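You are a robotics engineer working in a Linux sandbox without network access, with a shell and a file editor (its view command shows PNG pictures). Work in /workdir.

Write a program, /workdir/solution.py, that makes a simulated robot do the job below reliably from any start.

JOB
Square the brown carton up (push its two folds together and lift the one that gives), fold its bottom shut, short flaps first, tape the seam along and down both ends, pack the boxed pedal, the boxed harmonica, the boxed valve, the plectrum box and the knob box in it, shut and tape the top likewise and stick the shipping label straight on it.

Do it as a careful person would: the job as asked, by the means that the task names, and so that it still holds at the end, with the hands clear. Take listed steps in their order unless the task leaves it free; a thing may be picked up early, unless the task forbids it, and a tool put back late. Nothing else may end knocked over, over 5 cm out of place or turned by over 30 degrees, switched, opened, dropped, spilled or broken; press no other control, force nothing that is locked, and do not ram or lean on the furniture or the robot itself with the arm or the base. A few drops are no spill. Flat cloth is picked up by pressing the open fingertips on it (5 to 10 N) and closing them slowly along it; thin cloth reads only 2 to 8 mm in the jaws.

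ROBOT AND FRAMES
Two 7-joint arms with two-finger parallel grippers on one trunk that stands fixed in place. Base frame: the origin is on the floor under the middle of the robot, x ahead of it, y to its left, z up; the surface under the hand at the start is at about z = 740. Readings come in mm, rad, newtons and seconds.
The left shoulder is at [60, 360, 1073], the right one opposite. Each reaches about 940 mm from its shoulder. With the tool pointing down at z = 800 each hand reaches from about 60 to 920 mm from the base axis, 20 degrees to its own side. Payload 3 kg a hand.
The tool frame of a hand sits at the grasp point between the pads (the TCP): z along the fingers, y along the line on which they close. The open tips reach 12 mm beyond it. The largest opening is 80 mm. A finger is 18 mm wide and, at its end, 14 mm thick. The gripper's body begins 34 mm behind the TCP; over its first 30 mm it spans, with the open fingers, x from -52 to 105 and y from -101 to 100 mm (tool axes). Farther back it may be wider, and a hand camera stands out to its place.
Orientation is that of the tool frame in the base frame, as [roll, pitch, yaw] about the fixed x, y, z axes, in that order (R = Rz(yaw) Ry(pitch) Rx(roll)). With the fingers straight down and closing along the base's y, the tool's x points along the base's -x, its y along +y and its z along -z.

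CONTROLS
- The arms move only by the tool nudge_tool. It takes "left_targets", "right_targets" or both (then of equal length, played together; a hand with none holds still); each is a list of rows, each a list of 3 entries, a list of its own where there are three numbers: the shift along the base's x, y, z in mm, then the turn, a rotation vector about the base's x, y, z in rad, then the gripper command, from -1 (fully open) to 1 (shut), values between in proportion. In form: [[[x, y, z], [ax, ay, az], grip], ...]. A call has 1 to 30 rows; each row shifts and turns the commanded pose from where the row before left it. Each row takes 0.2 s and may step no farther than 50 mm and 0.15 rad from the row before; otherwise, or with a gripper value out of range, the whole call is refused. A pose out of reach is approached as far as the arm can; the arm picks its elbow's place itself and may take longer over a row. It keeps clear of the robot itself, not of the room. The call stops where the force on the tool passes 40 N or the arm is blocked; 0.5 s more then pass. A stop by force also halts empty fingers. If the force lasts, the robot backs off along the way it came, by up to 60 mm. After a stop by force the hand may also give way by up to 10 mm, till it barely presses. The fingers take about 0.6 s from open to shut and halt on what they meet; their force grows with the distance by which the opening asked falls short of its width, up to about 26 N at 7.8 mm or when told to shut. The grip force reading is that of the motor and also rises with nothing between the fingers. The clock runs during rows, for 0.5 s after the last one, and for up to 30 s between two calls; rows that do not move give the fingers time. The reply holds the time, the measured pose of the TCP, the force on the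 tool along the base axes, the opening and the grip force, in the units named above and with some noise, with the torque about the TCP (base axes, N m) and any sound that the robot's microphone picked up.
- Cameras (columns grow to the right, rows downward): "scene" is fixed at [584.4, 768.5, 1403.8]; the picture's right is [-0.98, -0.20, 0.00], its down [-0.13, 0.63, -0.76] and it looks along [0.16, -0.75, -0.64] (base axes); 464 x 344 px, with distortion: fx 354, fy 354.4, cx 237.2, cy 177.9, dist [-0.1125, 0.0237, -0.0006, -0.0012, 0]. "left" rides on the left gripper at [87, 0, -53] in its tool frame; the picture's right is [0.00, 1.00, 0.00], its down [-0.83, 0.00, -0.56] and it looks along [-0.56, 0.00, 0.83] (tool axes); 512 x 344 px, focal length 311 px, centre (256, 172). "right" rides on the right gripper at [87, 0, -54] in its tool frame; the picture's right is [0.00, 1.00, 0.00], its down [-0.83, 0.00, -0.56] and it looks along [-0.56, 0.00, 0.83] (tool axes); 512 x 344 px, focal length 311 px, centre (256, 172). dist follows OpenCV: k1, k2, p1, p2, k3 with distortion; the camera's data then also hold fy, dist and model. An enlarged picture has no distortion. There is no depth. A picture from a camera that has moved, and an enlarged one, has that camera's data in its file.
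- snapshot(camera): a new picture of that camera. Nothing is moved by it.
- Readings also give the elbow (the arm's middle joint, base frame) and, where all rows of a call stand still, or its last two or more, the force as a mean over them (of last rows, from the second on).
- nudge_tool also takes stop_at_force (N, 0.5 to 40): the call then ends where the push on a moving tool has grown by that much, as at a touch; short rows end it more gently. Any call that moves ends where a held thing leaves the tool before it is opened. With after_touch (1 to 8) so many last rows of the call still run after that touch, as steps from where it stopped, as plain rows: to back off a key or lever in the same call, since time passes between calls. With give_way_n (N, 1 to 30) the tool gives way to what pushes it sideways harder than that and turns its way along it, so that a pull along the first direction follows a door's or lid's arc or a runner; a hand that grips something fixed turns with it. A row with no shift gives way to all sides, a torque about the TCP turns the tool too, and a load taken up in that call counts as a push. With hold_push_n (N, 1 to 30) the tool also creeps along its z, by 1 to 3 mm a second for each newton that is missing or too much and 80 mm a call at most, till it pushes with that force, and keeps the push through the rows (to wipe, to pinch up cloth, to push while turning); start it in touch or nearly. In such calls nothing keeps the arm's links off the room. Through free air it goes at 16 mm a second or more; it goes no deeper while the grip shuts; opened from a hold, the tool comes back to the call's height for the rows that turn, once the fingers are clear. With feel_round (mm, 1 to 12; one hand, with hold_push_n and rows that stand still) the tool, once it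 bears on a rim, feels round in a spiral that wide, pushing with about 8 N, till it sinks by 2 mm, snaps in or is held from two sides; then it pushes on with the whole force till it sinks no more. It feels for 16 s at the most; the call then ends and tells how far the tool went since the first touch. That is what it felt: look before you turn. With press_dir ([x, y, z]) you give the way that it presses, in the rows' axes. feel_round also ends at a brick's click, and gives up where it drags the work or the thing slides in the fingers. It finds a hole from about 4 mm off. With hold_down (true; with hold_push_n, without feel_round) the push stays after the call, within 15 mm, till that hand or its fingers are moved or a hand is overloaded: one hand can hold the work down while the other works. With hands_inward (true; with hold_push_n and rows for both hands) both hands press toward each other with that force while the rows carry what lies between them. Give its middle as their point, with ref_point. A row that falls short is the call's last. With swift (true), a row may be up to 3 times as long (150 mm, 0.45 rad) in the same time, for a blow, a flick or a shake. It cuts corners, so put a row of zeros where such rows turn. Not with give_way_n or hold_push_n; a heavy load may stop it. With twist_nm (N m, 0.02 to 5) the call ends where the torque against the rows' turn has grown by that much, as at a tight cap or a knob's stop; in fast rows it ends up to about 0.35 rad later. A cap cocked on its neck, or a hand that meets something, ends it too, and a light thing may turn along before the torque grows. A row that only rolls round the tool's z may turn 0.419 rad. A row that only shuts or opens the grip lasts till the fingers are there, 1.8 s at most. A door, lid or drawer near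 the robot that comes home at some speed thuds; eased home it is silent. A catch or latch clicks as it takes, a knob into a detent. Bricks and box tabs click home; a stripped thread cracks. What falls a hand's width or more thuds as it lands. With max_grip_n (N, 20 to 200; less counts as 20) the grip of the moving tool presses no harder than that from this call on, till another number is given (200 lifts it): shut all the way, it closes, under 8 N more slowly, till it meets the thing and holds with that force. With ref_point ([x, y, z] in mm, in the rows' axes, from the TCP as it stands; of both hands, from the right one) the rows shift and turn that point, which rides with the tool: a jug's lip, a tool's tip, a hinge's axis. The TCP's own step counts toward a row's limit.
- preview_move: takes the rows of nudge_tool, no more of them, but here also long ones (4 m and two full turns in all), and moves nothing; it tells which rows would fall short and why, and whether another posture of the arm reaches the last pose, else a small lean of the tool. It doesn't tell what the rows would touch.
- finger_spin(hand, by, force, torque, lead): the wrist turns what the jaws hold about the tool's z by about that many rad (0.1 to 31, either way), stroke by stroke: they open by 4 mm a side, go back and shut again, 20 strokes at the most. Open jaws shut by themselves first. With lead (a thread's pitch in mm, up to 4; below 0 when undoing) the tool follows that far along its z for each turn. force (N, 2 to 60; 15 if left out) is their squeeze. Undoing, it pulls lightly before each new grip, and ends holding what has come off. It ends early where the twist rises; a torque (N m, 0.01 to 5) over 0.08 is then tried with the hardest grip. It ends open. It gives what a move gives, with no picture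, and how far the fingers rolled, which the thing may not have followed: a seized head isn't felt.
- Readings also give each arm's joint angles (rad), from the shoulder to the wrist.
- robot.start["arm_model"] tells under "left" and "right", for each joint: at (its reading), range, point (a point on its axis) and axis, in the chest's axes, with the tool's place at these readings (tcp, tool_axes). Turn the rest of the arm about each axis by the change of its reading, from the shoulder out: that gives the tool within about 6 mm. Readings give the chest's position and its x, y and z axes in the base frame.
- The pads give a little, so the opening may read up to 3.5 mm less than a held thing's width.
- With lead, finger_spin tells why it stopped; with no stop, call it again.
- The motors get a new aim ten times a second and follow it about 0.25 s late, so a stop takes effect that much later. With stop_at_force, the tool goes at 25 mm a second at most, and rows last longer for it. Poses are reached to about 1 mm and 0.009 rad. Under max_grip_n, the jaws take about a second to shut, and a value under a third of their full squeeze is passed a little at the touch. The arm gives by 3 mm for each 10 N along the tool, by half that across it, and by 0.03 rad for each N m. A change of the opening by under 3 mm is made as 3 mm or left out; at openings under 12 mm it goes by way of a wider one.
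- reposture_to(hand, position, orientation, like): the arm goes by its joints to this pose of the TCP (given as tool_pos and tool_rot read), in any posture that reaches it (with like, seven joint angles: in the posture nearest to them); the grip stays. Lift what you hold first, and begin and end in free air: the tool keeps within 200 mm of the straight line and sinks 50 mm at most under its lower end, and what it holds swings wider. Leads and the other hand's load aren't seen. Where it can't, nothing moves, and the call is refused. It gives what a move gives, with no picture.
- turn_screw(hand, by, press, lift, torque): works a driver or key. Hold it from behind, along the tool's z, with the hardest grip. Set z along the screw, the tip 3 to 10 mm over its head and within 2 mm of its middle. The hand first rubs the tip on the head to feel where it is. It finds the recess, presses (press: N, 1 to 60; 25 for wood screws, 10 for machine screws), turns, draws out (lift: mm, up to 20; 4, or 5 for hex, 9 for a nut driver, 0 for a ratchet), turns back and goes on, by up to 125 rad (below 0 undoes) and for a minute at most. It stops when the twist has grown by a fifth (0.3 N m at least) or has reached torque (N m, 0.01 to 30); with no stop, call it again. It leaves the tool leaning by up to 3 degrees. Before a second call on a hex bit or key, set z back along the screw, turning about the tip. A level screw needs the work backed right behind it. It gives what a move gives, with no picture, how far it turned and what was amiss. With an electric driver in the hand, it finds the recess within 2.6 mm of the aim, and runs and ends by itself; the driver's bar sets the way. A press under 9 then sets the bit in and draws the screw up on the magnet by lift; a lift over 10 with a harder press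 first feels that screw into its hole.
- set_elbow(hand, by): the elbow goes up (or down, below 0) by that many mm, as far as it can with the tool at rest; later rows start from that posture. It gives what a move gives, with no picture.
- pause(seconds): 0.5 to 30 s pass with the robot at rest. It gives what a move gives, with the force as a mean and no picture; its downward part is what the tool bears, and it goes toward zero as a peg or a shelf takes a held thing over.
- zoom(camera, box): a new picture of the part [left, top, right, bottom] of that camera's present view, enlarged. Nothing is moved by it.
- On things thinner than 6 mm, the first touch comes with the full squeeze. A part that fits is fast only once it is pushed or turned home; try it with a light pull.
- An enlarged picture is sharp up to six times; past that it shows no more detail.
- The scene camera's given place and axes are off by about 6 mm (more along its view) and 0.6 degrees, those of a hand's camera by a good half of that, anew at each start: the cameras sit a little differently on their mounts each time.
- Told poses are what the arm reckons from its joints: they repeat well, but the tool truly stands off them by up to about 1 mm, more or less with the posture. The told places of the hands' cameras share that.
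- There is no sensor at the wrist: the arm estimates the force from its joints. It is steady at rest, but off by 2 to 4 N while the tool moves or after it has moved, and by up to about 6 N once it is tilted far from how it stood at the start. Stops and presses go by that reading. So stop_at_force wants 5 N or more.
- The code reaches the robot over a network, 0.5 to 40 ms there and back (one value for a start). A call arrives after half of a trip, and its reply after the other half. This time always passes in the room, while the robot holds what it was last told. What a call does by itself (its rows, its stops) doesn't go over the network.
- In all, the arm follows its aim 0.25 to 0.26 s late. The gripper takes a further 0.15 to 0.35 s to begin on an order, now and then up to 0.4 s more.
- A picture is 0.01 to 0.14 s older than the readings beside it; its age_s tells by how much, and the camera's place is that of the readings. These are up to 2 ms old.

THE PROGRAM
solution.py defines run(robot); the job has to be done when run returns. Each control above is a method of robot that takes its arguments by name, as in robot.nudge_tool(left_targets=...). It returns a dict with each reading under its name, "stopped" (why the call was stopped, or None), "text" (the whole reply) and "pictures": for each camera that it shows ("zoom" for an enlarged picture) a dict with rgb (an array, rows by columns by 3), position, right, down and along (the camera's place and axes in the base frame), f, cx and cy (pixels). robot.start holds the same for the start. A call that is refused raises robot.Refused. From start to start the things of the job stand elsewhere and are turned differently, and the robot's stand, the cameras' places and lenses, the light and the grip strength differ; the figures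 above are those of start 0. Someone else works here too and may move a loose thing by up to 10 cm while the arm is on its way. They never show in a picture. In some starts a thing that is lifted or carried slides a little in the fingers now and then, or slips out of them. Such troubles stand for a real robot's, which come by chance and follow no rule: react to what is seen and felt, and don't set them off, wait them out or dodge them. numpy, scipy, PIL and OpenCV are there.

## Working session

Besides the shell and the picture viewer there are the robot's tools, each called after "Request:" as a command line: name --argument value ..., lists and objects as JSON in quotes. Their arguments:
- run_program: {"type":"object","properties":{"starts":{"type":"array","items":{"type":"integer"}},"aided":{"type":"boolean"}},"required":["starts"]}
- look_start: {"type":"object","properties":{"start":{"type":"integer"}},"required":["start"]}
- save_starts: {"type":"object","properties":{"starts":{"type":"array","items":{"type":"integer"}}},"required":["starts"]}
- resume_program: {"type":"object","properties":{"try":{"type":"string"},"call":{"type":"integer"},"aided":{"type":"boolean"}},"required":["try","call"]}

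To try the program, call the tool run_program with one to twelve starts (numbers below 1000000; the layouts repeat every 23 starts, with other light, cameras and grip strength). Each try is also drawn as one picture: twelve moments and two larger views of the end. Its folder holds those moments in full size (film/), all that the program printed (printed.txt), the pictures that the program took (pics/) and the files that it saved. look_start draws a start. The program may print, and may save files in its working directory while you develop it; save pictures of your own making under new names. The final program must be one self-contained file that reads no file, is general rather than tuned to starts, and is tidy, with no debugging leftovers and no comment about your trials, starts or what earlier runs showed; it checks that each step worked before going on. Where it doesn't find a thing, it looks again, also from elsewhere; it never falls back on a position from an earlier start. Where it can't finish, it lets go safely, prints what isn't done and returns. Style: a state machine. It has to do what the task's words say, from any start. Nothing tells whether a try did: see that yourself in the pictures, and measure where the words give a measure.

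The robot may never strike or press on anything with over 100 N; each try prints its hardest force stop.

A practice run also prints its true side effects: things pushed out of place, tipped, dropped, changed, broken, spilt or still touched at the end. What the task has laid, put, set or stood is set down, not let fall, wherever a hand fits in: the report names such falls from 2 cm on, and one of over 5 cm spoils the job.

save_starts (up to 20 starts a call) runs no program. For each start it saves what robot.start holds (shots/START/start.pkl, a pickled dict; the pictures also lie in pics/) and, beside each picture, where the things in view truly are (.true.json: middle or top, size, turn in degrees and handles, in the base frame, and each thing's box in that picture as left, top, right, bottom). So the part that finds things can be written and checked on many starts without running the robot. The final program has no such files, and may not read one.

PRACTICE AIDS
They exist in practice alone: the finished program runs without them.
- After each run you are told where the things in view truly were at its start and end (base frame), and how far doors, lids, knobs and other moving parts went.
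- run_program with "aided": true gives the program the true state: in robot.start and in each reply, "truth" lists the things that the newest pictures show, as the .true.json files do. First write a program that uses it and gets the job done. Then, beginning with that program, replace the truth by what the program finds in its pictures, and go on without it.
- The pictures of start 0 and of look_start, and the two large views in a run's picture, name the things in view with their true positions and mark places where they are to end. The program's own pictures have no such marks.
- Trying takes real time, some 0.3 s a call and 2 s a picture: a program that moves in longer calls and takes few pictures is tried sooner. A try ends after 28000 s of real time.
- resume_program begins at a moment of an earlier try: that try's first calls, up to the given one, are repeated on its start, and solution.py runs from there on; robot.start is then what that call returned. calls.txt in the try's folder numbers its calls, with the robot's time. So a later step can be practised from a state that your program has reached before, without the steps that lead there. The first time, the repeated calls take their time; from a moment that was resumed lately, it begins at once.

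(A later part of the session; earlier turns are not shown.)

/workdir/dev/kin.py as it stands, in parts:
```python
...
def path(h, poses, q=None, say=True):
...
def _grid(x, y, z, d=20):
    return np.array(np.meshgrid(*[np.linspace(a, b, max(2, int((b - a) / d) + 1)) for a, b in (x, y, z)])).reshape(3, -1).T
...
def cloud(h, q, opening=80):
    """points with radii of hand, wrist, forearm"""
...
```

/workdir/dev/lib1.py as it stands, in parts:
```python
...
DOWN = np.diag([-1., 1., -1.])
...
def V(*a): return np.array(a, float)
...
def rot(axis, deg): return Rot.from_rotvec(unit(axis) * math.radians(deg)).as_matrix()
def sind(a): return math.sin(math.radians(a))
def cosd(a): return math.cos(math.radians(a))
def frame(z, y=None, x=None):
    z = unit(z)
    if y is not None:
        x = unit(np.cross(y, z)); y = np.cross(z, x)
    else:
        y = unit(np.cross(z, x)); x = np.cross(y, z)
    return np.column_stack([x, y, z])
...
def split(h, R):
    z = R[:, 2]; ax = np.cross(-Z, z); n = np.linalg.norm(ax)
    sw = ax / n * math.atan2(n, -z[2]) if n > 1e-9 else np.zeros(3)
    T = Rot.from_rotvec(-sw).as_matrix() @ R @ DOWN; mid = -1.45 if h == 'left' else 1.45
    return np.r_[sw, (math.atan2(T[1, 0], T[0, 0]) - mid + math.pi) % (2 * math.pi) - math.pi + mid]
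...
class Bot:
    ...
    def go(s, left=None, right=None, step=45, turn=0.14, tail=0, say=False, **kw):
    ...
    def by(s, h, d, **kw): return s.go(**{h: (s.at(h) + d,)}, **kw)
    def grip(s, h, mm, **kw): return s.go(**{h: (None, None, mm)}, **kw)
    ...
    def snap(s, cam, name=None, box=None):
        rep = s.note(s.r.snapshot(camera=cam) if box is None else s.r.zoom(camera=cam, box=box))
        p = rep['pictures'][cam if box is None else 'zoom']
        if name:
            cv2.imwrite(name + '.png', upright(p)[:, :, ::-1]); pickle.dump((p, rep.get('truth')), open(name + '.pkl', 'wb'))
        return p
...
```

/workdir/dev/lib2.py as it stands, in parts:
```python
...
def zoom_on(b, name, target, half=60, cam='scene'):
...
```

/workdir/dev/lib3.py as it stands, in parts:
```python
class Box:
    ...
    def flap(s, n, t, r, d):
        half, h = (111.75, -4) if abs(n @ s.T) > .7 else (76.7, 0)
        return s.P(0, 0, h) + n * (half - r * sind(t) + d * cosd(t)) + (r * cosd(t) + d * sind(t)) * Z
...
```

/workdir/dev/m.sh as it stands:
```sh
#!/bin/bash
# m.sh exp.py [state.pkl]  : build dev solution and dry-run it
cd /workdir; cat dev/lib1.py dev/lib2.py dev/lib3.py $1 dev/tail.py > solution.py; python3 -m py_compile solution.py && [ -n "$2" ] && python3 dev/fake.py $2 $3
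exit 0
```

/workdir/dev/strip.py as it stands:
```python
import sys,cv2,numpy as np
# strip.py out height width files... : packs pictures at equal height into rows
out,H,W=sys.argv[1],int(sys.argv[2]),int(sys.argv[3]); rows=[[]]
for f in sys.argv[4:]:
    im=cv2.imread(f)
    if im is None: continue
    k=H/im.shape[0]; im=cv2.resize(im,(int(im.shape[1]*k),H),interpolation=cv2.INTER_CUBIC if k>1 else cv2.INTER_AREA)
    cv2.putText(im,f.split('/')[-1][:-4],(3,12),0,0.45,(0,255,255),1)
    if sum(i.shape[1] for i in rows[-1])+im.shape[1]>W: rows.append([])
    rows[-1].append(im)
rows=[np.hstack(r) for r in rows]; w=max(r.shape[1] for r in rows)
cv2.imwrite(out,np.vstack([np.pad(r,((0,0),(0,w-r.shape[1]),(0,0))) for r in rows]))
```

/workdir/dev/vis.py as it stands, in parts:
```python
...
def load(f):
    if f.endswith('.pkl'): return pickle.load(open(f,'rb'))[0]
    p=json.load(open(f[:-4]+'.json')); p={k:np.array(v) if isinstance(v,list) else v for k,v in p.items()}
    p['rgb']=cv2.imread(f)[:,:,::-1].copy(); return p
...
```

Request:
resume_program --try "runs/047_start0" --call 162 --aided true

```text
start 0: the program ran to its end; ended at 430 s after 30 calls; force stops 0; side effects: none; picture: runs/048_start0/film.png
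truly, at the start (base frame, mm): brown carton middle [740.0, 44.0, 742.0], turned -88.0 degrees; boxed pedal middle [875.0, 295.0, 764.0], turned -90.0 degrees; brown carton inside top [695.0, 42.0, 818.0], turned -88.0 degrees; boxed harmonica middle [795.0, 295.0, 757.0], turned -90.0 degrees; boxed valve middle [725.0, 295.0, 759.0], turned -90.0 degrees; plectrum box middle [655.0, 337.0, 756.0], turned -90.0 degrees; knob box middle [655.0, 253.0, 758.0], turned -90.0 degrees; shipping label middle [774.0, -450.0, 815.0], turned -90.0 degrees; brown carton back bottom flap middle [657.0, -109.0, 751.0], turned to 0.0 degrees (shut 90.0, open 0.0); red tape gun middle [770.0, -290.0, 769.0], turned 0.0 degrees; brown carton back wall middle [745.0, -106.0, 751.0], turned to 178.0 degrees (shut 90.0, open 0.0); brown carton back top flap middle [834.0, -103.0, 751.0], turned to 0.0 degrees (shut 90.0, open 0.0); brown carton left bottom flap middle [654.0, 76.0, 748.0], turned to 0.0 degrees (shut 90.0, open 0.0); goods board middle [765.0, 295.0, 744.0], turned -90.0 degrees; brown carton front bottom flap middle [651.0, 40.0, 742.0], turned to 0.0 degrees (shut 90.0, open 0.0); label feeder middle [800.0, -450.0, 777.0], turned -90.0 degrees
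truly, at the end (base frame, mm): brown carton middle [662.0, -90.0, 792.0], turned 172.0 degrees; boxed pedal middle [875.0, 295.0, 764.0], turned -90.0 degrees; brown carton inside top [672.0, -14.0, 748.0], turned 172.0 degrees; boxed harmonica middle [795.0, 295.0, 757.0], turned -90.0 degrees; boxed valve middle [725.0, 295.0, 759.0], turned -90.0 degrees; plectrum box middle [655.0, 337.0, 756.0], turned -90.0 degrees; knob box middle [655.0, 253.0, 758.0], turned -90.0 degrees; brown carton back top flap middle [689.0, 93.0, 865.0], turned to -55.1 degrees (shut 90.0, open 0.0); brown carton front top flap middle [657.0, -121.0, 865.0], turned to -55.5 degrees (shut 90.0, open 0.0); brown carton right top flap middle [562.0, 2.0, 877.0], turned to 0.1 degrees (shut 90.0, open 0.0); brown carton left top flap middle [784.0, -29.0, 877.0], turned to 0.0 degrees (shut 90.0, open 0.0); brown carton back wall middle [685.0, 62.0, 792.0], turned to 89.3 degrees (shut 90.0, open 0.0); brown carton right wall middle [562.0, 2.0, 792.0], turned to 90.7 degrees (shut 90.0, open 0.0); brown carton left wall middle [784.0, -29.0, 792.0], turned to 90.7 degrees (shut 90.0, open 0.0); brown carton back bottom flap middle [680.0, 24.0, 742.0], turned to 90.0 degrees (shut 90.0, open 0.0); brown carton front bottom flap middle [667.0, -52.0, 742.0], turned to 90.1 degrees (shut 90.0, open 0.0)
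truly, parts that move: brown carton back bottom flap turns from 90 (shut) to 0 (open) degrees: 0 at the start, 0 to 90.3 on the way, 90 at the end; brown carton back wall turns from 90 (shut) to 0 (open) degrees: 178 at the start, 89.2 to 178 on the way, 89.3 at the end; brown carton back top flap turns from 90 (shut) to 0 (open) degrees: 0 at the start, -93.4 to 1.4 on the way, -55.1 at the end; brown carton left bottom flap turns from 90 (shut) to 0 (open) degrees: 0 at the start, 0 to 90.2 on the way, 89.9 at the end; brown carton front bottom flap turns from 90 (shut) to 0 (open) degrees: 0 at the start, 0 to 90.3 on the way, 90.1 at the end; brown carton left wall turns from 90 (shut) to 0 (open) degrees: 90.8 at the start, 90.7 to 90.8 on the way, 90.7 at the end; brown carton right bottom flap turns from 90 (shut) to 0 (open) degrees: 90.2 at the start, 89.9 to 90.2 on the way, 89.9 at the end; brown carton left top flap turns from 90 (shut) to 0 (open) degrees: -0 at the start, -0 to -0 on the way, 0 at the end
t363 l p[661.  80. 881.] e5 F[ 1. 13.  1.] o39.8 r p[ 644. -104.  881.] e5 F[ -5. -11.  -2.] o39.6 
t366 l p[680.  78. 951.] e5 F[-2. 13. -1.] o40.0 r p[ 678. -107.  952.] e5 F[ -4. -10.  -3.] o39.8 
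t371 l p[680.  77. 952.] e5 F[ 1. 12.  1.] o40.0 r p[ 679. -108.  952.] e5 F[ -4. -10.  -2.] o40.0 
t374 l p[707.  78. 884.] e5 F[-0. 13.  4.] o40.2 r p[ 706. -107.  886.] e5 F[ -3. -10.   2.] o39.8 
> end t376 None bb=90 bt=1 fb=90 lb=90 rb=90 gun [ -67.8  129.7 -153.1] FL [-0.  1.  2.] FR [-3.  1. -2.] []
t382 l p[657.  77. 900.] e5 F[ 2. 13.  1.] o40.0 r p[ 656. -107.  900.] e5 F[ -3. -13.  -1.] o39.6 
t384 l p[690.  71. 936.] e5 F[-1. 10.  1.] o40.0 r p[ 687. -114.  936.] e5 F[ -3. -10.  -4.] o39.8 
t390 l p[688.  71. 936.] e5 F[ 1. 13. -0.] o40.0 r p[ 688. -114.  937.] e5 F[ -3. -12.  -2.] o40.0 
t394 l p[734.  71. 829.] e6 F[ 2. 10.  1.] o39.8 r p[ 707. -112.  829.] e4 F[ -5. -12.   1.] o40.0 
> up t395 None bb=90 bt=1 fb=90 lb=90 rb=90 gun [ -65.6  103.  -136.5] FL [0. 1. 1.] FR [-2.  1. -1.] []
> upright t401 ([662, -90, 792], 172.0, 90) bt=1 fb=90 rb=90 gun [-210.7  -46.5  281.8] FL [ 2. -1.  0.] FR [ 0. -1. -1.] []
   box [672.7 -14.  792. ] 8.0
 cen=[662.0, -90.0, 792.0] siz=[220.0, 101.0, 4.0] yaw=172.0 til=90 foo=[742.0, 843.0]
front top flap cen=[662.0, -90.0, 881.0] axi=[-0.99, 0.14, 0.0] piv=[662.0, -90.0, 843.0] now=0.2
back top flap cen=[686.0, 61.0, 881.0] axi=[0.99, -0.14, 0.0] piv=[686.0, 62.0, 843.0] now=0.9
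right top flap cen=[563.0, 1.0, 877.0] axi=[0.16, 0.99, 0.0] piv=[563.0, 1.0, 839.0] now=0.1
back wall cen=[686.0, 62.0, 792.0] axi=[0.0, 0.0, -1.0] piv=[577.0, 75.0, 792.0] now=89.2
right wall cen=[563.0, 2.0, 792.0] axi=[0.0, 0.0, -1.0] piv=[553.0, -73.0, 792.0] now=90.8
left top flap cen=[784.0, -30.0, 877.0] axi=[-0.16, -0.99, 0.0] piv=[784.0, -30.0, 839.0] now=0.0
front bottom flap cen=[667.0, -52.0, 742.0] axi=[0.99, -0.14, 0.0] piv=[662.0, -90.0, 742.0] now=90.2
right bottom flap cen=[601.0, -5.0, 746.0] axi=[-0.16, -0.99, 0.0] piv=[563.0, 1.0, 746.0] now=89.9
t414 l p[692. 114. 855.] e3 F[ 1. -0.  7.] o0.0 r p[ 655. -142.  854.] e3 F[-3.  0.  3.] o0.0 
> splayed t430 ([662, -90, 792], 172.0, 90) bb=90 bt=-55 fb=90 ft=-56 gun None FL [ 1.  1. -1.] FR [-1. -1. -2.] []
   box [672.7 -14.  792. ] 8.0
```

```bash
cd /workdir
python3 dev/strip.py tmp/a.png 380 1700 runs/048_start0/end.png runs/048_start0/top.png runs/048_start0/splayed.png; tail -2 runs/048_start0/calls.txt
```

```text
191 429.6 s nudge_tool
192 429.7 s zoom
```

View /workdir/tmp/a.png

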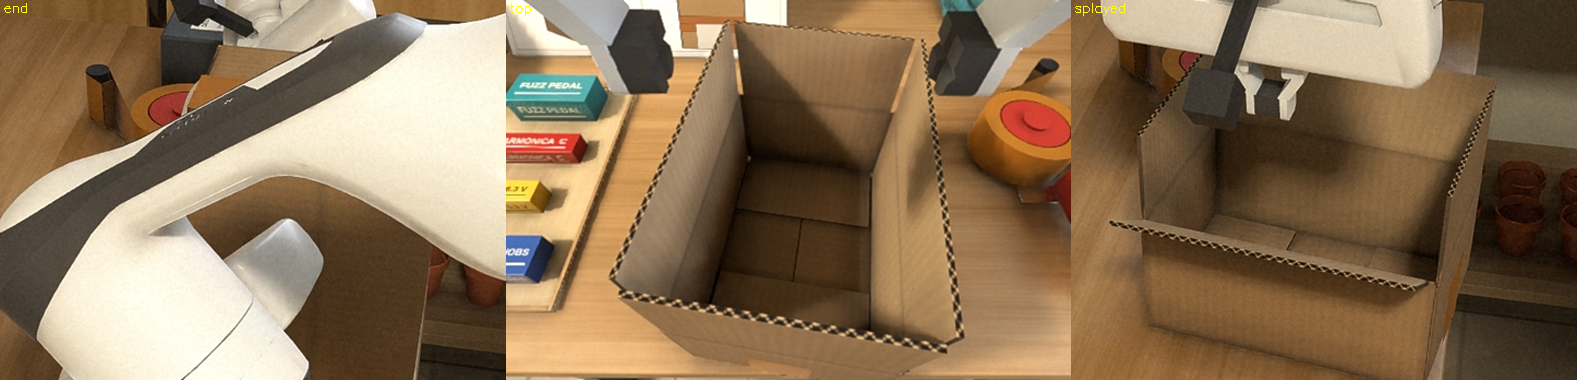

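```bash
cd /workdir && cat > tmp/fit.py <<'E'
import sys,numpy as np
sys.path.insert(0,'dev'); import kin
exec(open('dev/lib1.py').read()); exec(open('dev/lib2.py').read()); exec(open('dev/lib3.py').read())
k=Box(675,-15,8,843)
def boxd(P,c,ax,half):
    d=np.abs((P-c)@np.array(ax).T)-half
    return np.linalg.norm(np.maximum(d,0),axis=1)+np.minimum(d.max(1),0)
def clear(P,r,short=0,long=-55):
    out={}
    for s in (1,-1):
        out['end%+d'%s]=(boxd(P,k.P(s*111.75,0,-52),[k.T,k.M,Z],V(1.75,78,50))-r).min()
        out['side%+d'%s]=(boxd(P,k.P(0,s*76.7,-50),[k.T,k.M,Z],V(113,1.75,52))-r).min()
        for n,t,o,w,nm in ((s*k.T,short,k.M,73,'sf'),(s*k.M,long,k.T,112,'lf')):
            u=-n*sind(t)+Z*cosd(t); out[nm+'%+d'%s]=(boxd(P,k.flap(n,t,37.5,0),[u,o,np.cross(u,o)],V(37.5,w,1.75))-r).min()
    return out
kin._BODY=np.vstack([kin._grid((-20,20),(-101,101),(-75,-34),8),kin._grid((-30,30),(-95,95),(-100,-70),8),kin._grid((-52,-29),(-17,17),(-86,-48),8),kin._grid((30,105),(-20,20),(-86,-52),6)])
def pose(t,m,z,p,b):
    R=rot(k.M,b)@rot(k.T,p)@frame(-Z,x=k.M)
    return k.P(t,m,z-843),R
if __name__=='__main__':
  P,R=pose(0,0,800,20,20); print(R[:,2]@k.T,R[:,2]@k.M,R[:,0])
  for z,b in ((776,20),(776,15),(772,0),(766,0),(781,0),(803,0)):
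    for p in (0,10,15,20,25,30):
        best=(-99,)
        q=kin.ik('left',*pose(0,0,z,-p,b),[0.2,0.5,0.2,1.7,0,0.9,-1.3],it=100)[0]
        for m in range(-20,41,5):
            t=0.93*b
            P,R=pose(t,m,z,-p,b); q,e,a=kin.ik('left',P,R,q); c=clear(*kin.cloud('left',q,40))
            lat=min(v for n,v in c.items() if n[:2] in('si','lf')); lon=min(v for n,v in c.items() if n[:2] in('en','sf'))
            if lat>best[0]: best=(round(lat,1),m,round(lon,1),min(c,key=c.get),round(e))
        print(z,b,p,best)
E
python3 tmp/fit.py
```

```text
0.3213938048432696 -0.3420201433256686 [ 0.   0.9 -0.3]
776 20 0 (np.float64(-1.3), 40, np.float64(5.1), 'side+1', 0)
776 20 10 (np.float64(-1.2), -15, np.float64(3.9), 'side-1', 0)
776 20 15 (np.float64(-0.8), -20, np.float64(0.9), 'side-1', 13)
776 20 20 (np.float64(-0.2), 0, np.float64(3.5), 'side-1', 0)
776 20 25 (np.float64(1.6), 15, np.float64(3.9), 'lf+1', 0)
776 20 30 (np.float64(2.4), 30, np.float64(3.3), 'lf+1', 0)
776 15 0 (np.float64(-1.6), 35, np.float64(6.3), 'lf+1', 0)
776 15 10 (np.float64(-1.3), -20, np.float64(5.4), 'lf-1', 0)
776 15 15 (np.float64(-1.3), -10, np.float64(5.2), 'lf-1', 0)
776 15 20 (np.float64(0.9), 5, np.float64(5.0), 'lf+1', 0)
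776 15 25 (np.float64(4.9), 15, np.float64(4.2), 'end+1', 0)
776 15 30 (np.float64(8.7), 25, np.float64(3.5), 'end+1', 0)
772 0 0 (np.float64(-1.1), 35, np.float64(9.0), 'lf+1', 0)
772 0 10 (np.float64(-0.2), -20, np.float64(9.0), 'lf-1', 0)
772 0 15 (np.float64(-0.8), -15, np.float64(9.0), 'side-1', 0)
772 0 20 (np.float64(1.7), 5, np.float64(6.9), 'side-1', 0)
772 0 25 (np.float64(6.5), 15, np.float64(2.4), 'sf+1', 0)
772 0 30 (np.float64(10.8), 25, np.float64(-3.5), 'sf+1', 0)
766 0 0 (np.float64(-0.9), -5, np.float64(7.5), 'lf+1', 0)
766 0 10 (np.float64(0.1), -20, np.float64(6.5), 'side-1', 0)
766 0 15 (np.float64(-0.8), 10, np.float64(4.0), 'lf+1', 0)
766 0 20 (np.float64(-0.2), 0, np.float64(1.2), 'side-1', 0)
766 0 25 (np.float64(3.5), 15, np.float64(-3.4), 'sf+1', 0)
766 0 30 (np.float64(5.8), 25, np.float64(-9.2), 'sf+1', 0)
781 0 0 (np.float64(0.0), -20, np.float64(9.0), 'lf+1', 0)
781 0 10 (np.float64(-0.1), -10, np.float64(9.0), 'lf+1', 0)
781 0 15 (np.float64(4.4), 0, np.float64(9.0), 'lf+1', 0)
781 0 20 (np.float64(6.7), 10, np.float64(9.0), 'side-1', 0)
781 0 25 (np.float64(11.5), 20, np.float64(9.0), 'end+1', 0)
781 0 30 (np.float64(16.9), 30, np.float64(5.1), 'sf+1', 0)
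803 0 0 (np.float64(3.3), -20, np.float64(9.0), 'lf+1', 0)
803 0 10 (np.float64(12.2), 0, np.float64(9.0), 'end+1', 0)
803 0 15 (np.float64(16.7), 10, np.float64(9.0), 'sf+1', 0)
803 0 20 (np.float64(21.1), 20, np.float64(9.0), 'sf+1', 0)
803 0 25 (np.float64(25.2), 30, np.float64(9.0), 'sf+1', 0)
803 0 30 (np.float64(22.9), 35, np.float64(9.0), 'end+1', 0)
```

```bash
cd /workdir && cat > tmp/fit2.py <<'E'
exec(open('tmp/fit.py').read().split("if __name__")[0])
kin._BODY=np.vstack([kin._grid((-20,20),(-101,101),(-75,-34),8),kin._grid((-30,30),(-95,95),(-100,-70),8),kin._grid((-52,-29),(-17,17),(-86,-48),8),kin._grid((72,105),(-18,18),(-86,-52),6),np.linspace((85,0,-85),(40,0,-130),8)])
def who(q,R,P):
    pts,r=kin.cloud('left',q,40); res={}
    for n in ('side+1','side-1','lf+1','lf-1','sf+1','sf-1','end+1','end-1'):
        d=[clear(pts[i:i+1],r[i:i+1])[n] for i in range(0)]
    return res
for z,b in ((776,20),(782,20),(782,15),(772,0),(781,0)):
    for p in (20,25,30,35):
        best=(-99,)
        q=kin.ik('left',*pose(0,0,z,-p,b),[0.2,0.5,0.2,1.7,0,0.9,-1.3],it=100)[0]
        for m in range(0,46,3):
            P,R=pose(0.93*b,m,z,-p,b); q,e,a=kin.ik('left',P,R,q); pts,r=kin.cloud('left',q,40); c=clear(pts[:-16],r[:-16]); c2=clear(pts[-16:],r[-16:])
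            lat=min(v for n,v in c.items() if n[:2] in('si','lf')); lon=min(v for n,v in c.items() if n[:2] in('en','sf'))
            if lat>best[0]: best=(round(float(lat),1),m,round(float(lon),1),'arm',round(float(min(c2.values())),1),min(c2,key=c2.get),np.round(q,1).tolist())
        print(z,b,p,best)
E
python3 tmp/fit2.py
```

```text
776 20 20 (-0.1, 0, 3.6, 'arm', 26.5, 'sf-1', [0.7, 1.4, -0.2, 0.5, 0.0, 1.7, -1.2])
776 20 25 (2.2, 15, 3.9, 'arm', 24.9, 'sf-1', [0.7, 1.4, -0.3, 0.5, 0.0, 1.7, -1.2])
776 20 30 (3.0, 30, 3.3, 'arm', 23.7, 'sf-1', [0.7, 1.4, -0.3, 0.5, -0.0, 1.7, -1.2])
776 20 35 (3.5, 45, 2.2, 'arm', 18.8, 'sf+1', [0.8, 1.4, -0.4, 0.6, -0.0, 1.7, -1.3])
782 20 20 (2.6, 6, 3.6, 'arm', 30.1, 'sf-1', [0.7, 1.3, -0.2, 0.7, -0.0, 1.6, -1.2])
782 20 25 (6.4, 15, 3.8, 'arm', 28.0, 'sf-1', [0.7, 1.4, -0.3, 0.5, -0.0, 1.7, -1.2])
782 20 30 (7.9, 30, 3.3, 'arm', 26.3, 'sf-1', [0.7, 1.4, -0.3, 0.6, -0.0, 1.7, -1.2])
782 20 35 (10.1, 42, 2.2, 'arm', 22.7, 'sf+1', [0.7, 1.4, -0.4, 0.5, -0.0, 1.8, -1.3])
782 15 20 (4.0, 9, 5.0, 'arm', 42.4, 'sf-1', [0.5, 1.2, 0.1, 0.9, -0.3, 1.5, -1.1])
782 15 25 (8.6, 18, 4.3, 'arm', 32.4, 'sf+1', [0.8, 1.2, -0.3, 0.9, -0.0, 1.5, -1.2])
782 15 30 (12.9, 27, 3.5, 'arm', 24.3, 'sf+1', [0.8, 1.3, -0.4, 0.8, -0.0, 1.5, -1.2])
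782 15 35 (13.5, 42, 2.7, 'arm', 14.1, 'sf+1', [0.8, 1.3, -0.4, 0.8, -0.0, 1.6, -1.2])
772 0 20 (2.7, 6, 9.0, 'arm', 6.9, 'sf+1', [0.6, 1.0, 0.0, 1.2, -0.4, 1.1, -0.9])
772 0 25 (6.7, 18, 9.0, 'arm', 2.3, 'sf+1', [0.6, 1.1, -0.0, 1.2, -0.4, 1.1, -0.9])
772 0 30 (11.2, 27, 9.0, 'arm', -3.5, 'sf+1', [0.6, 1.1, -0.0, 1.1, -0.5, 1.2, -0.9])
772 0 35 (10.3, 45, 9.0, 'arm', -10.7, 'sf+1', [0.7, 1.1, -0.1, 1.1, -0.5, 1.3, -0.8])
781 0 20 (7.6, 12, 9.0, 'arm', 15.6, 'sf+1', [0.6, 1.0, 0.0, 1.2, -0.4, 1.1, -0.9])
781 0 25 (12.4, 21, 9.0, 'arm', 11.0, 'sf+1', [0.6, 1.0, 0.0, 1.2, -0.4, 1.1, -0.9])
781 0 30 (16.9, 30, 9.0, 'arm', 5.1, 'sf+1', [0.6, 1.1, -0.0, 1.2, -0.5, 1.2, -0.9])
781 0 35 (16.5, 42, 9.0, 'arm', -2.2, 'sf+1', [0.7, 1.1, -0.0, 1.1, -0.5, 1.3, -0.8])
```

```bash
cd /workdir && cat > tmp/lay.py <<'E'
import json,glob,numpy as np,pickle
L={}
for s in range(40):
    for f in glob.glob(f'shots/{s}/pics/*.true.json'):
        d=json.load(open(f)); d=d if isinstance(d,list) else d.get('things',d)
        for t in d: L.setdefault(s%23,{})[t['name']]=t
pickle.dump(L,open('dev/layouts.pkl','wb'))
for s in range(23):
    l=L[s]; c=l.get('brown carton'); g=lambda n:(('%4d %4d %4d'%(*l[n]['centre'][:2],l[n]['yaw'])) if n in l else ' '*14)
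    z=''
    if c:
        a=np.radians(c['yaw']+90); z='%4d %4d'%(c['centre'][0]+75*np.sin(a),c['centre'][1]-75*np.cos(a))
    print('%2d'%s,g('brown carton'),'| zone',z,'| board',g('goods board'),'| gun',g('red tape gun'),'| feeder',g('label feeder'))
E
python3 tmp/lay.py
cat > tmp/fit3.py <<'E'
exec(open('tmp/fit.py').read().split("if __name__")[0])
kin._BODY=np.vstack([kin._grid((-20,20),(-101,101),(-75,-34),8),kin._grid((-30,30),(-95,95),(-100,-70),8),kin._grid((-52,-29),(-17,17),(-86,-48),8),kin._grid((72,105),(-18,18),(-86,-52),6),np.linspace((85,0,-85),(40,0,-130),8)])
def pose(t,m,z,p,b): return k.P(t,-m,z-843),rot(k.M,b)@rot(k.T,p)@frame(-Z,x=-k.M)
for xc,yc,psi in ((675,20,8),(675,-15,8),(675,-100,8),(640,-100,8),(675,-15,0),(675,-100,0)):
  k=Box(xc,yc,psi,843)
  for z,b,p,m in ((782,18,27,22),(772,0,27,22),(781,0,27,22)):
        q=kin.ik('left',V(700,300,900),pose(0,0,0,p,0)[1],[0.1,0.5,0.1,1.9,0,0.9,1.6],it=100)[0]
        q,ok=kin.path('left',[pose(0,m,1000,p,0),pose(0,m,820,p,0),pose(.93*b,m,z,p,b)],q,say=False)
        pts,r=kin.cloud('left',q,40); c=clear(pts[:-16],r[:-16]); c2=clear(pts[-16:],r[-16:]); pt=kin.fk('left',q)[3]
        lat=min(v for n,v in c.items() if n[:2] in('si','lf')); lon=min(v for n,v in c.items() if n[:2] in('en','sf'))
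        print(xc,yc,psi,'|',z,b,ok,'%.1f %.1f arm %.1f %s SW %.0f'%(lat,lon,min(c2.values()),min(c2,key=c2.get),np.linalg.norm(pt[4]-pt[0])),np.round(q,1).tolist())
E
python3 tmp/fit3.py
```

```text
 0  740   44  -88 | zone  742  -30 | board  765  295  -90 | gun  770 -290    0 | feeder  800 -450  -90
 1  715   24  -79 | zone  729  -49 | board  696  276   84 | gun  701 -331    0 | feeder               
 2  693   17  -94 | zone  687  -57 | board  706  243  -92 | gun  685 -330    3 | feeder               
 3  696   43  -82 | zone  706  -31 | board  715  295  -90 | gun  713 -282   -2 | feeder               
 4  722  151  -97 | zone  712   76 | board  699  392  -88 | gun  715 -184   -6 | feeder  693 -348 -102
 5  732   76  -89 | zone  733    1 | board  726  295  -88 | gun  683 -280    0 | feeder               
 6  669   11  -89 | zone  670  -63 | board  755  250   89 | gun  682 -344    2 | feeder               
 7  693    1  -73 | zone  714  -70 | board  726  244  -94 | gun  691 -341    8 | feeder               
 8  745   68  -89 | zone  746   -6 | board  720  287  -92 | gun  696 -277  -10 | feeder  705 -466 -105
 9  693  145  -82 | zone  703   70 | board                | gun  705 -175  -10 | feeder  786 -341  -90
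10  655   58  -83 | zone  664  -16 | board  736  303  103 | gun  681 -283    0 | feeder               
11  740   96  -90 | zone  740   21 | board  748  346  -91 | gun  748 -232    0 | feeder               
12  703  -59 -114 | zone  672 -127 | board  710  224  -90 | gun  720 -390    0 | feeder               
13  734    6 -107 | zone  712  -65 | board                | gun  778 -335   -1 | feeder  727 -501 -118
14  700   70  -90 | zone  700   -5 | board                | gun  720 -290    0 | feeder               
15  689   53 -102 | zone  673  -20 | board  704  293  -91 | gun  690 -287   -2 | feeder               
16  664  -42  -95 | zone  657 -116 | board  756  200  -92 | gun  711 -388   -8 | feeder               
17  700   20  -90 | zone  700  -55 | board  714  273  -89 | gun  720 -340    0 | feeder               
18  722   60  -96 | zone  714  -14 | board  714  295  -88 | gun  727 -288    1 | feeder               
19  728  106  -93 | zone  724   31 | board  728  345  -99 | gun  770 -240    0 | feeder  841 -408  -68
20  696   12  -91 | zone  694  -62 | board  736  238  -91 | gun                | feeder               
21  691  -43  -76 | zone  709 -115 | board  732  183  -90 | gun  727 -390   -6 | feeder               
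22  667   78  -86 | zone  672    3 | board  713  297  -90 | gun                | feeder               
675 20 8 | 782 18 True 8.2 3.8 arm 18.4 lf+1 SW 642 [0.2, 1.0, 0.3, 1.4, 0.3, 1.0, 1.7]
675 20 8 | 772 0 True 8.4 9.0 arm -10.4 sf+1 SW 608 [0.2, 0.9, 0.3, 1.6, 0.4, 0.6, 1.5]
675 20 8 | 781 0 True 11.6 9.0 arm -2.4 sf+1 SW 606 [0.2, 0.9, 0.3, 1.6, 0.4, 0.6, 1.5]
675 -15 8 | 782 18 True 8.2 3.8 arm 14.8 lf+1 SW 656 [0.2, 1.0, 0.3, 1.3, 0.3, 1.0, 1.7]
675 -15 8 | 772 0 True 8.4 9.0 arm -12.8 sf+1 SW 623 [0.2, 1.0, 0.3, 1.5, 0.3, 0.6, 1.6]
675 -15 8 | 781 0 True 11.6 9.0 arm -4.9 sf+1 SW 621 [0.2, 0.9, 0.3, 1.5, 0.3, 0.6, 1.6]
675 -100 8 | 782 18 True 8.2 3.7 arm 6.9 lf+1 SW 694 [0.4, 1.2, 0.3, 1.0, 0.3, 1.1, 1.9]
675 -100 8 | 772 0 True 8.4 9.0 arm -15.7 sf+1 SW 663 [0.4, 1.1, 0.3, 1.3, 0.3, 0.6, 1.7]
675 -100 8 | 781 0 True 11.6 9.0 arm -8.3 sf+1 SW 662 [0.4, 1.1, 0.3, 1.3, 0.3, 0.6, 1.8]
640 -100 8 | 782 18 True 8.2 3.8 arm 7.9 lf+1 SW 665 [0.4, 1.1, 0.4, 1.3, 0.3, 1.0, 1.9]
640 -100 8 | 772 0 True 8.4 9.0 arm -15.7 sf+1 SW 635 [0.4, 1.0, 0.3, 1.4, 0.3, 0.5, 1.7]
640 -100 8 | 781 0 True 11.6 9.0 arm -8.2 sf+1 SW 633 [0.4, 1.0, 0.3, 1.5, 0.3, 0.5, 1.7]
675 -15 0 | 782 18 True 8.2 3.8 arm 9.8 lf+1 SW 645 [0.2, 1.0, 0.3, 1.4, 0.4, 0.9, 1.8]
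675 -15 0 | 772 0 True 8.4 9.0 arm -15.4 sf+1 SW 616 [0.3, 0.9, 0.3, 1.6, 0.3, 0.5, 1.7]
675 -15 0 | 781 0 True 11.6 9.0 arm -7.8 sf+1 SW 614 [0.3, 0.9, 0.3, 1.6, 0.3, 0.5, 1.7]
675 -100 0 | 782 18 True 8.2 3.7 arm 2.6 lf+1 SW 684 [0.4, 1.2, 0.3, 1.1, 0.3, 1.0, 2.0]
675 -100 0 | 772 0 True 8.4 9.0 arm -16.6 lf+1 SW 657 [0.4, 1.1, 0.3, 1.3, 0.3, 0.5, 1.9]
675 -100 0 | 781 0 True 11.6 9.0 arm -7.8 lf+1 SW 655 [0.4, 1.1, 0.3, 1.3, 0.3, 0.6, 1.9]
```

```bash
cd /workdir
cat >> dev/lib3.py <<'E'
def inside(k, t, m, z, p, b): return k.P(t, m, z - k.rim), rot(k.M, b) @ rot(k.T, -p) @ frame(-Z, x=k.M)
def pick_item(b, name, p, off=0, depth=2):
    it = b.truth[name]; L = rot(Z, it['yaw']) @ X; L = L * np.sign(L[1]); W = np.cross(Z, L)
    R = rot(W, -p) @ frame(-Z, x=L); c = V(*it['centre'][:2], it['foot_top_z'][1] - depth) + off * L
    b.go(left=[(V(c[0], c[1], 1000), R, it['size'][1] + 24), (c + 40 * Z,)]); b.go(left=(c,), step=10); b.grip('left', 0, tail=4)
    b.by('left', 30 * Z, step=10); b.go(left=(V(c[0], c[1], 980),), step=30, say=True)
    return it['size'][1]
E
cat > dev/e23.py <<'E'
def see(b, k, name):
    tr = dict(b.truth); zoom_on(b, name, k.P(0, 0, -20), 60); b.snap('left'); c = b.truth.get('brown carton inside')
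    print('   ', c and (c['top'], c['yaw']), [(n[:12], round((V(*t['centre']) - k.c) @ k.T), round((V(*t['centre']) - k.c) @ k.M), t['centre'][2], t['yaw'], t['tilt']) for n, t in b.truth.items() if 'box' in n and t['centre'][1] < 150])
    b.truth = {**tr, **b.truth}
def run(robot):
    b = Bot(robot); k = Box(672.7, -14, 8, 843); b.strict = False
    b.go(right=(V(560, -300, 1050), DOWN)); b.snap('scene')
    w = pick_item(b, 'boxed valve', 22, off=10)
    b.go(left=[inside(k, 0, 12, 980, 22, 0), inside(k, 0, 12, 900, 22, 0)]); b.go(left=inside(k, 0, 12, 800, 22, 0), step=10, say=True); see(b, k, 'a')
    b.go(left=inside(k, 16, 12, 792, 22, 17), step=4, turn=.04, say=True); print(b.last['left_joint angles'])
    b.go(left=inside(k, 18, 12, 782, 22, 17), step=3, say=True); see(b, k, 'b')
    b.grip('left', w + 26, tail=4, say=True); see(b, k, 'c')
    b.go(left=inside(k, 16, 12, 800, 22, 17), step=5); b.go(left=inside(k, 0, 12, 805, 22, 0) + (0,), step=5, turn=.05, tail=3)
    b.go(left=inside(k, -6, 12, 800, 22, 0)); b.go(left=inside(k, -6, 12, 774, 22, 0), step=4, say=True); see(b, k, 'd')
    b.go(left=[inside(k, -6 + 12 * f, 12, 774, 22, 0) + (80 * f,) for f in np.linspace(.15, 1, 10)], tail=3, say=True); see(b, k, 'e')
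    b.go(left=inside(k, 0, 12, 980, 22, 0), step=20)
    w = pick_item(b, 'boxed harmonica', 22, off=10)
    b.go(left=[inside(k, 0, 12, 980, 22, 0), inside(k, 0, 12, 900, 22, 0)]); b.go(left=inside(k, 0, 12, 825, 22, 0), step=10, say=True)
    b.grip('left', w + 26, tail=4, say=True); b.go(left=inside(k, 0, 12, 980, 22, 0), step=20); see(b, k, 'f')
E
python3 - <<'E'
import pickle
st=pickle.load(open('/workdir/runs/048_start0/end.pkl','rb')); L=pickle.load(open('/workdir/dev/layouts.pkl','rb'))
st['truth']=list(L[0].values()); pickle.dump(st,open('/workdir/tmp/s.pkl','wb'))
E
dev/m.sh dev/e23.py tmp/s.pkl
```

```text
!! call 13 left at [658.  -0. 793.]: err 0 mm 0 deg SW 706 q [ 0.4  1.2  0.3  0.9 -0.5  1.6 -1. ]
!! call 14 left at [658.  -0. 790.]: err 0 mm 0 deg SW 706 q [ 0.4  1.2  0.3  0.9 -0.5  1.6 -1. ]
!! call 17 left at [656.  -0. 783.]: err 0 mm 0 deg SW 705 q [ 0.4  1.2  0.3  0.9 -0.5  1.6 -1. ]
!! call 20 left at [658.  -0. 801.]: err 0 mm 0 deg SW 705 q [ 0.4  1.2  0.4  0.9 -0.5  1.6 -1. ]
dry run ok 40 calls 50 s
```

Request:
resume_program --try "runs/048_start0" --call 192 --aided true

```text
start 0: the program ran to its end; ended at 485 s after 40 calls; force stops 0; side effects: order harp was dropped, not set down; boxed harmonica was let fall 6 cm into its place; picture: runs/049_start0/film.png
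truly, at the start (base frame, mm): brown carton middle [740.0, 44.0, 742.0], turned -88.0 degrees; boxed pedal middle [875.0, 295.0, 764.0], turned -90.0 degrees; brown carton inside top [695.0, 42.0, 818.0], turned -88.0 degrees; boxed harmonica middle [795.0, 295.0, 757.0], turned -90.0 degrees; boxed valve middle [725.0, 295.0, 759.0], turned -90.0 degrees; plectrum box middle [655.0, 337.0, 756.0], turned -90.0 degrees; knob box middle [655.0, 253.0, 758.0], turned -90.0 degrees; shipping label middle [774.0, -450.0, 815.0], turned -90.0 degrees; brown carton back bottom flap middle [657.0, -109.0, 751.0], turned to 0.0 degrees (shut 90.0, open 0.0); red tape gun middle [770.0, -290.0, 769.0], turned 0.0 degrees; brown carton back wall middle [745.0, -106.0, 751.0], turned to 178.0 degrees (shut 90.0, open 0.0); brown carton back top flap middle [834.0, -103.0, 751.0], turned to 0.0 degrees (shut 90.0, open 0.0); brown carton left bottom flap middle [654.0, 76.0, 748.0], turned to 0.0 degrees (shut 90.0, open 0.0); goods board middle [765.0, 295.0, 744.0], turned -90.0 degrees; brown carton front bottom flap middle [651.0, 40.0, 742.0], turned to 0.0 degrees (shut 90.0, open 0.0); label feeder middle [800.0, -450.0, 777.0], turned -90.0 degrees
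truly, at the end (base frame, mm): brown carton middle [657.0, -87.0, 792.0], turned 171.0 degrees; boxed pedal middle [875.0, 295.0, 764.0], turned -90.0 degrees; brown carton inside top [670.0, -12.0, 748.0], turned 171.0 degrees; boxed harmonica middle [672.0, -11.0, 755.0], turned -98.0 degrees; boxed valve middle [702.0, 177.0, 758.0], turned -95.0 degrees; plectrum box middle [655.0, 337.0, 756.0], turned -90.0 degrees; knob box middle [655.0, 253.0, 758.0], turned -90.0 degrees; shipping label middle [774.0, -450.0, 815.0], turned -90.0 degrees; brown carton back top flap middle [689.0, 95.0, 865.0], turned to -54.8 degrees (shut 90.0, open 0.0); brown carton left top flap middle [781.0, -30.0, 877.0], turned to -0.0 degrees (shut 90.0, open 0.0); brown carton right top flap middle [560.0, 6.0, 877.0], turned to -1.0 degrees (shut 90.0, open 0.0); brown carton front top flap middle [652.0, -118.0, 865.0], turned to -55.3 degrees (shut 90.0, open 0.0); brown carton back wall middle [684.0, 64.0, 792.0], turned to 89.3 degrees (shut 90.0, open 0.0); brown carton left wall middle [781.0, -30.0, 792.0], turned to 90.7 degrees (shut 90.0, open 0.0); brown carton right wall middle [560.0, 6.0, 792.0], turned to 90.7 degrees (shut 90.0, open 0.0); brown carton back bottom flap middle [678.0, 26.0, 742.0], turned to 90.0 degrees (shut 90.0, open 0.0)
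truly, parts that move: brown carton back bottom flap turns from 90 (shut) to 0 (open) degrees: 0 at the start, 0 to 90.3 on the way, 90 at the end; brown carton back wall turns from 90 (shut) to 0 (open) degrees: 178 at the start, 89.2 to 178 on the way, 89.3 at the end; brown carton back top flap turns from 90 (shut) to 0 (open) degrees: 0 at the start, -93.4 to 0.9 on the way, -54.8 at the end; brown carton left bottom flap turns from 90 (shut) to 0 (open) degrees: 0 at the start, 0 to 90.1 on the way, 89.8 at the end; brown carton front bottom flap turns from 90 (shut) to 0 (open) degrees: 0 at the start, 0 to 90.3 on the way, 90.1 at the end; brown carton left wall turns from 90 (shut) to 0 (open) degrees: 90.8 at the start, 90.7 to 90.8 on the way, 90.7 at the end; brown carton right wall turns from 90 (shut) to 0 (open) degrees: 90.8 at the start, 90.7 to 90.8 on the way, 90.7 at the end; brown carton left top flap turns from 90 (shut) to 0 (open) degrees: -0 at the start, -0 to -0 on the way, -0 at the end
t441 l p[725. 305. 980.] e0 F[ 0.  1. -3.] o25.0 
t443 l p[694. 114. 980.] e0 F[ 1. -0. -1.] o0.0 stopped in row 5 (left hand): the held thing left the tool; the commanded pose is now the 
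t448 l p[674.  -3. 800.] e1 F[ 3. -1. -1.] o0.0 
> a t448 ([662, -90, 792], 172.0, 90) bb=90 bt=-55 fb=90 lb=90 rb=90 gun None FL [ 3. -1. -1.] FR [-2. -1. -3.] []
    ([672.0, -14.0, 748.0], 172.0) []
t450 l p[657.  -0. 792.] e2 F[ 2.  0. -1.] o0.0 
[0.443, 1.199, 0.33, 0.874, -0.51, 1.566, -1.005]
t451 l p[656.   0. 782.] e1 F[0. 0. 0.] o0.0 
> b t451 ([662, -90, 792], 172.0, 90) bb=90 bt=-55 fb=90 lb=90 rb=90 gun None FL [0. 0. 0.] FR [-1. -1. -3.] []
    ([672.0, -14.0, 748.0], 172.0) []
t454 l p[656.   0. 782.] e1 F[0. 0. 0.] o52.2 
> c t454 ([662, -90, 792], 172.0, 90) bb=90 bt=-55 fb=90 lb=90 rb=90 gun None FL [0. 0. 0.] FR [-1. -1. -3.] []
    ([672.0, -14.0, 748.0], 172.0) []
t460 l p[680.  -4. 776.] e3 F[ 0.  1. -0.] o0.0 
> d t460 ([661, -90, 792], 172.0, 90) bb=90 bt=-55 fb=90 lb=90 rb=90 gun None FL [ 0.  1. -0.] FR [-1. -0. -2.] []
    ([672.0, -14.0, 748.0], 172.0) []
t463 l p[668.  -2. 775.] e1 F[ 2. -1. -1.] o80.0 
> e t463 ([657, -87, 799], 171.0, 90) bb=90 bt=-55 fb=90 lb=90 rb=90 gun None FL [ 2. -1. -1.] FR [-1. -0. -2.] []
    ([671.0, -12.0, 754.0], 171.0) []
t476 l p[794. 305. 979.] e2 F[ 1.  0. -2.] o29.6 
t480 l p[674.  -2. 824.] e1 F[ 2. -1. -0.] o29.6 
t482 l p[674.  -2. 824.] e1 F[2. 1. 0.] o55.6 
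> f t485 ([657, -87, 792], 171.0, 90) bb=90 bt=-55 ft=-55 rt=-1 gun None FL [ 2. -1. -1.] FR [-1.  0. -2.] []
    ([670.0, -12.0, 748.0], 171.0) [('boxed harmon', 1, 3, 755.0, -98.0, 0)]
```

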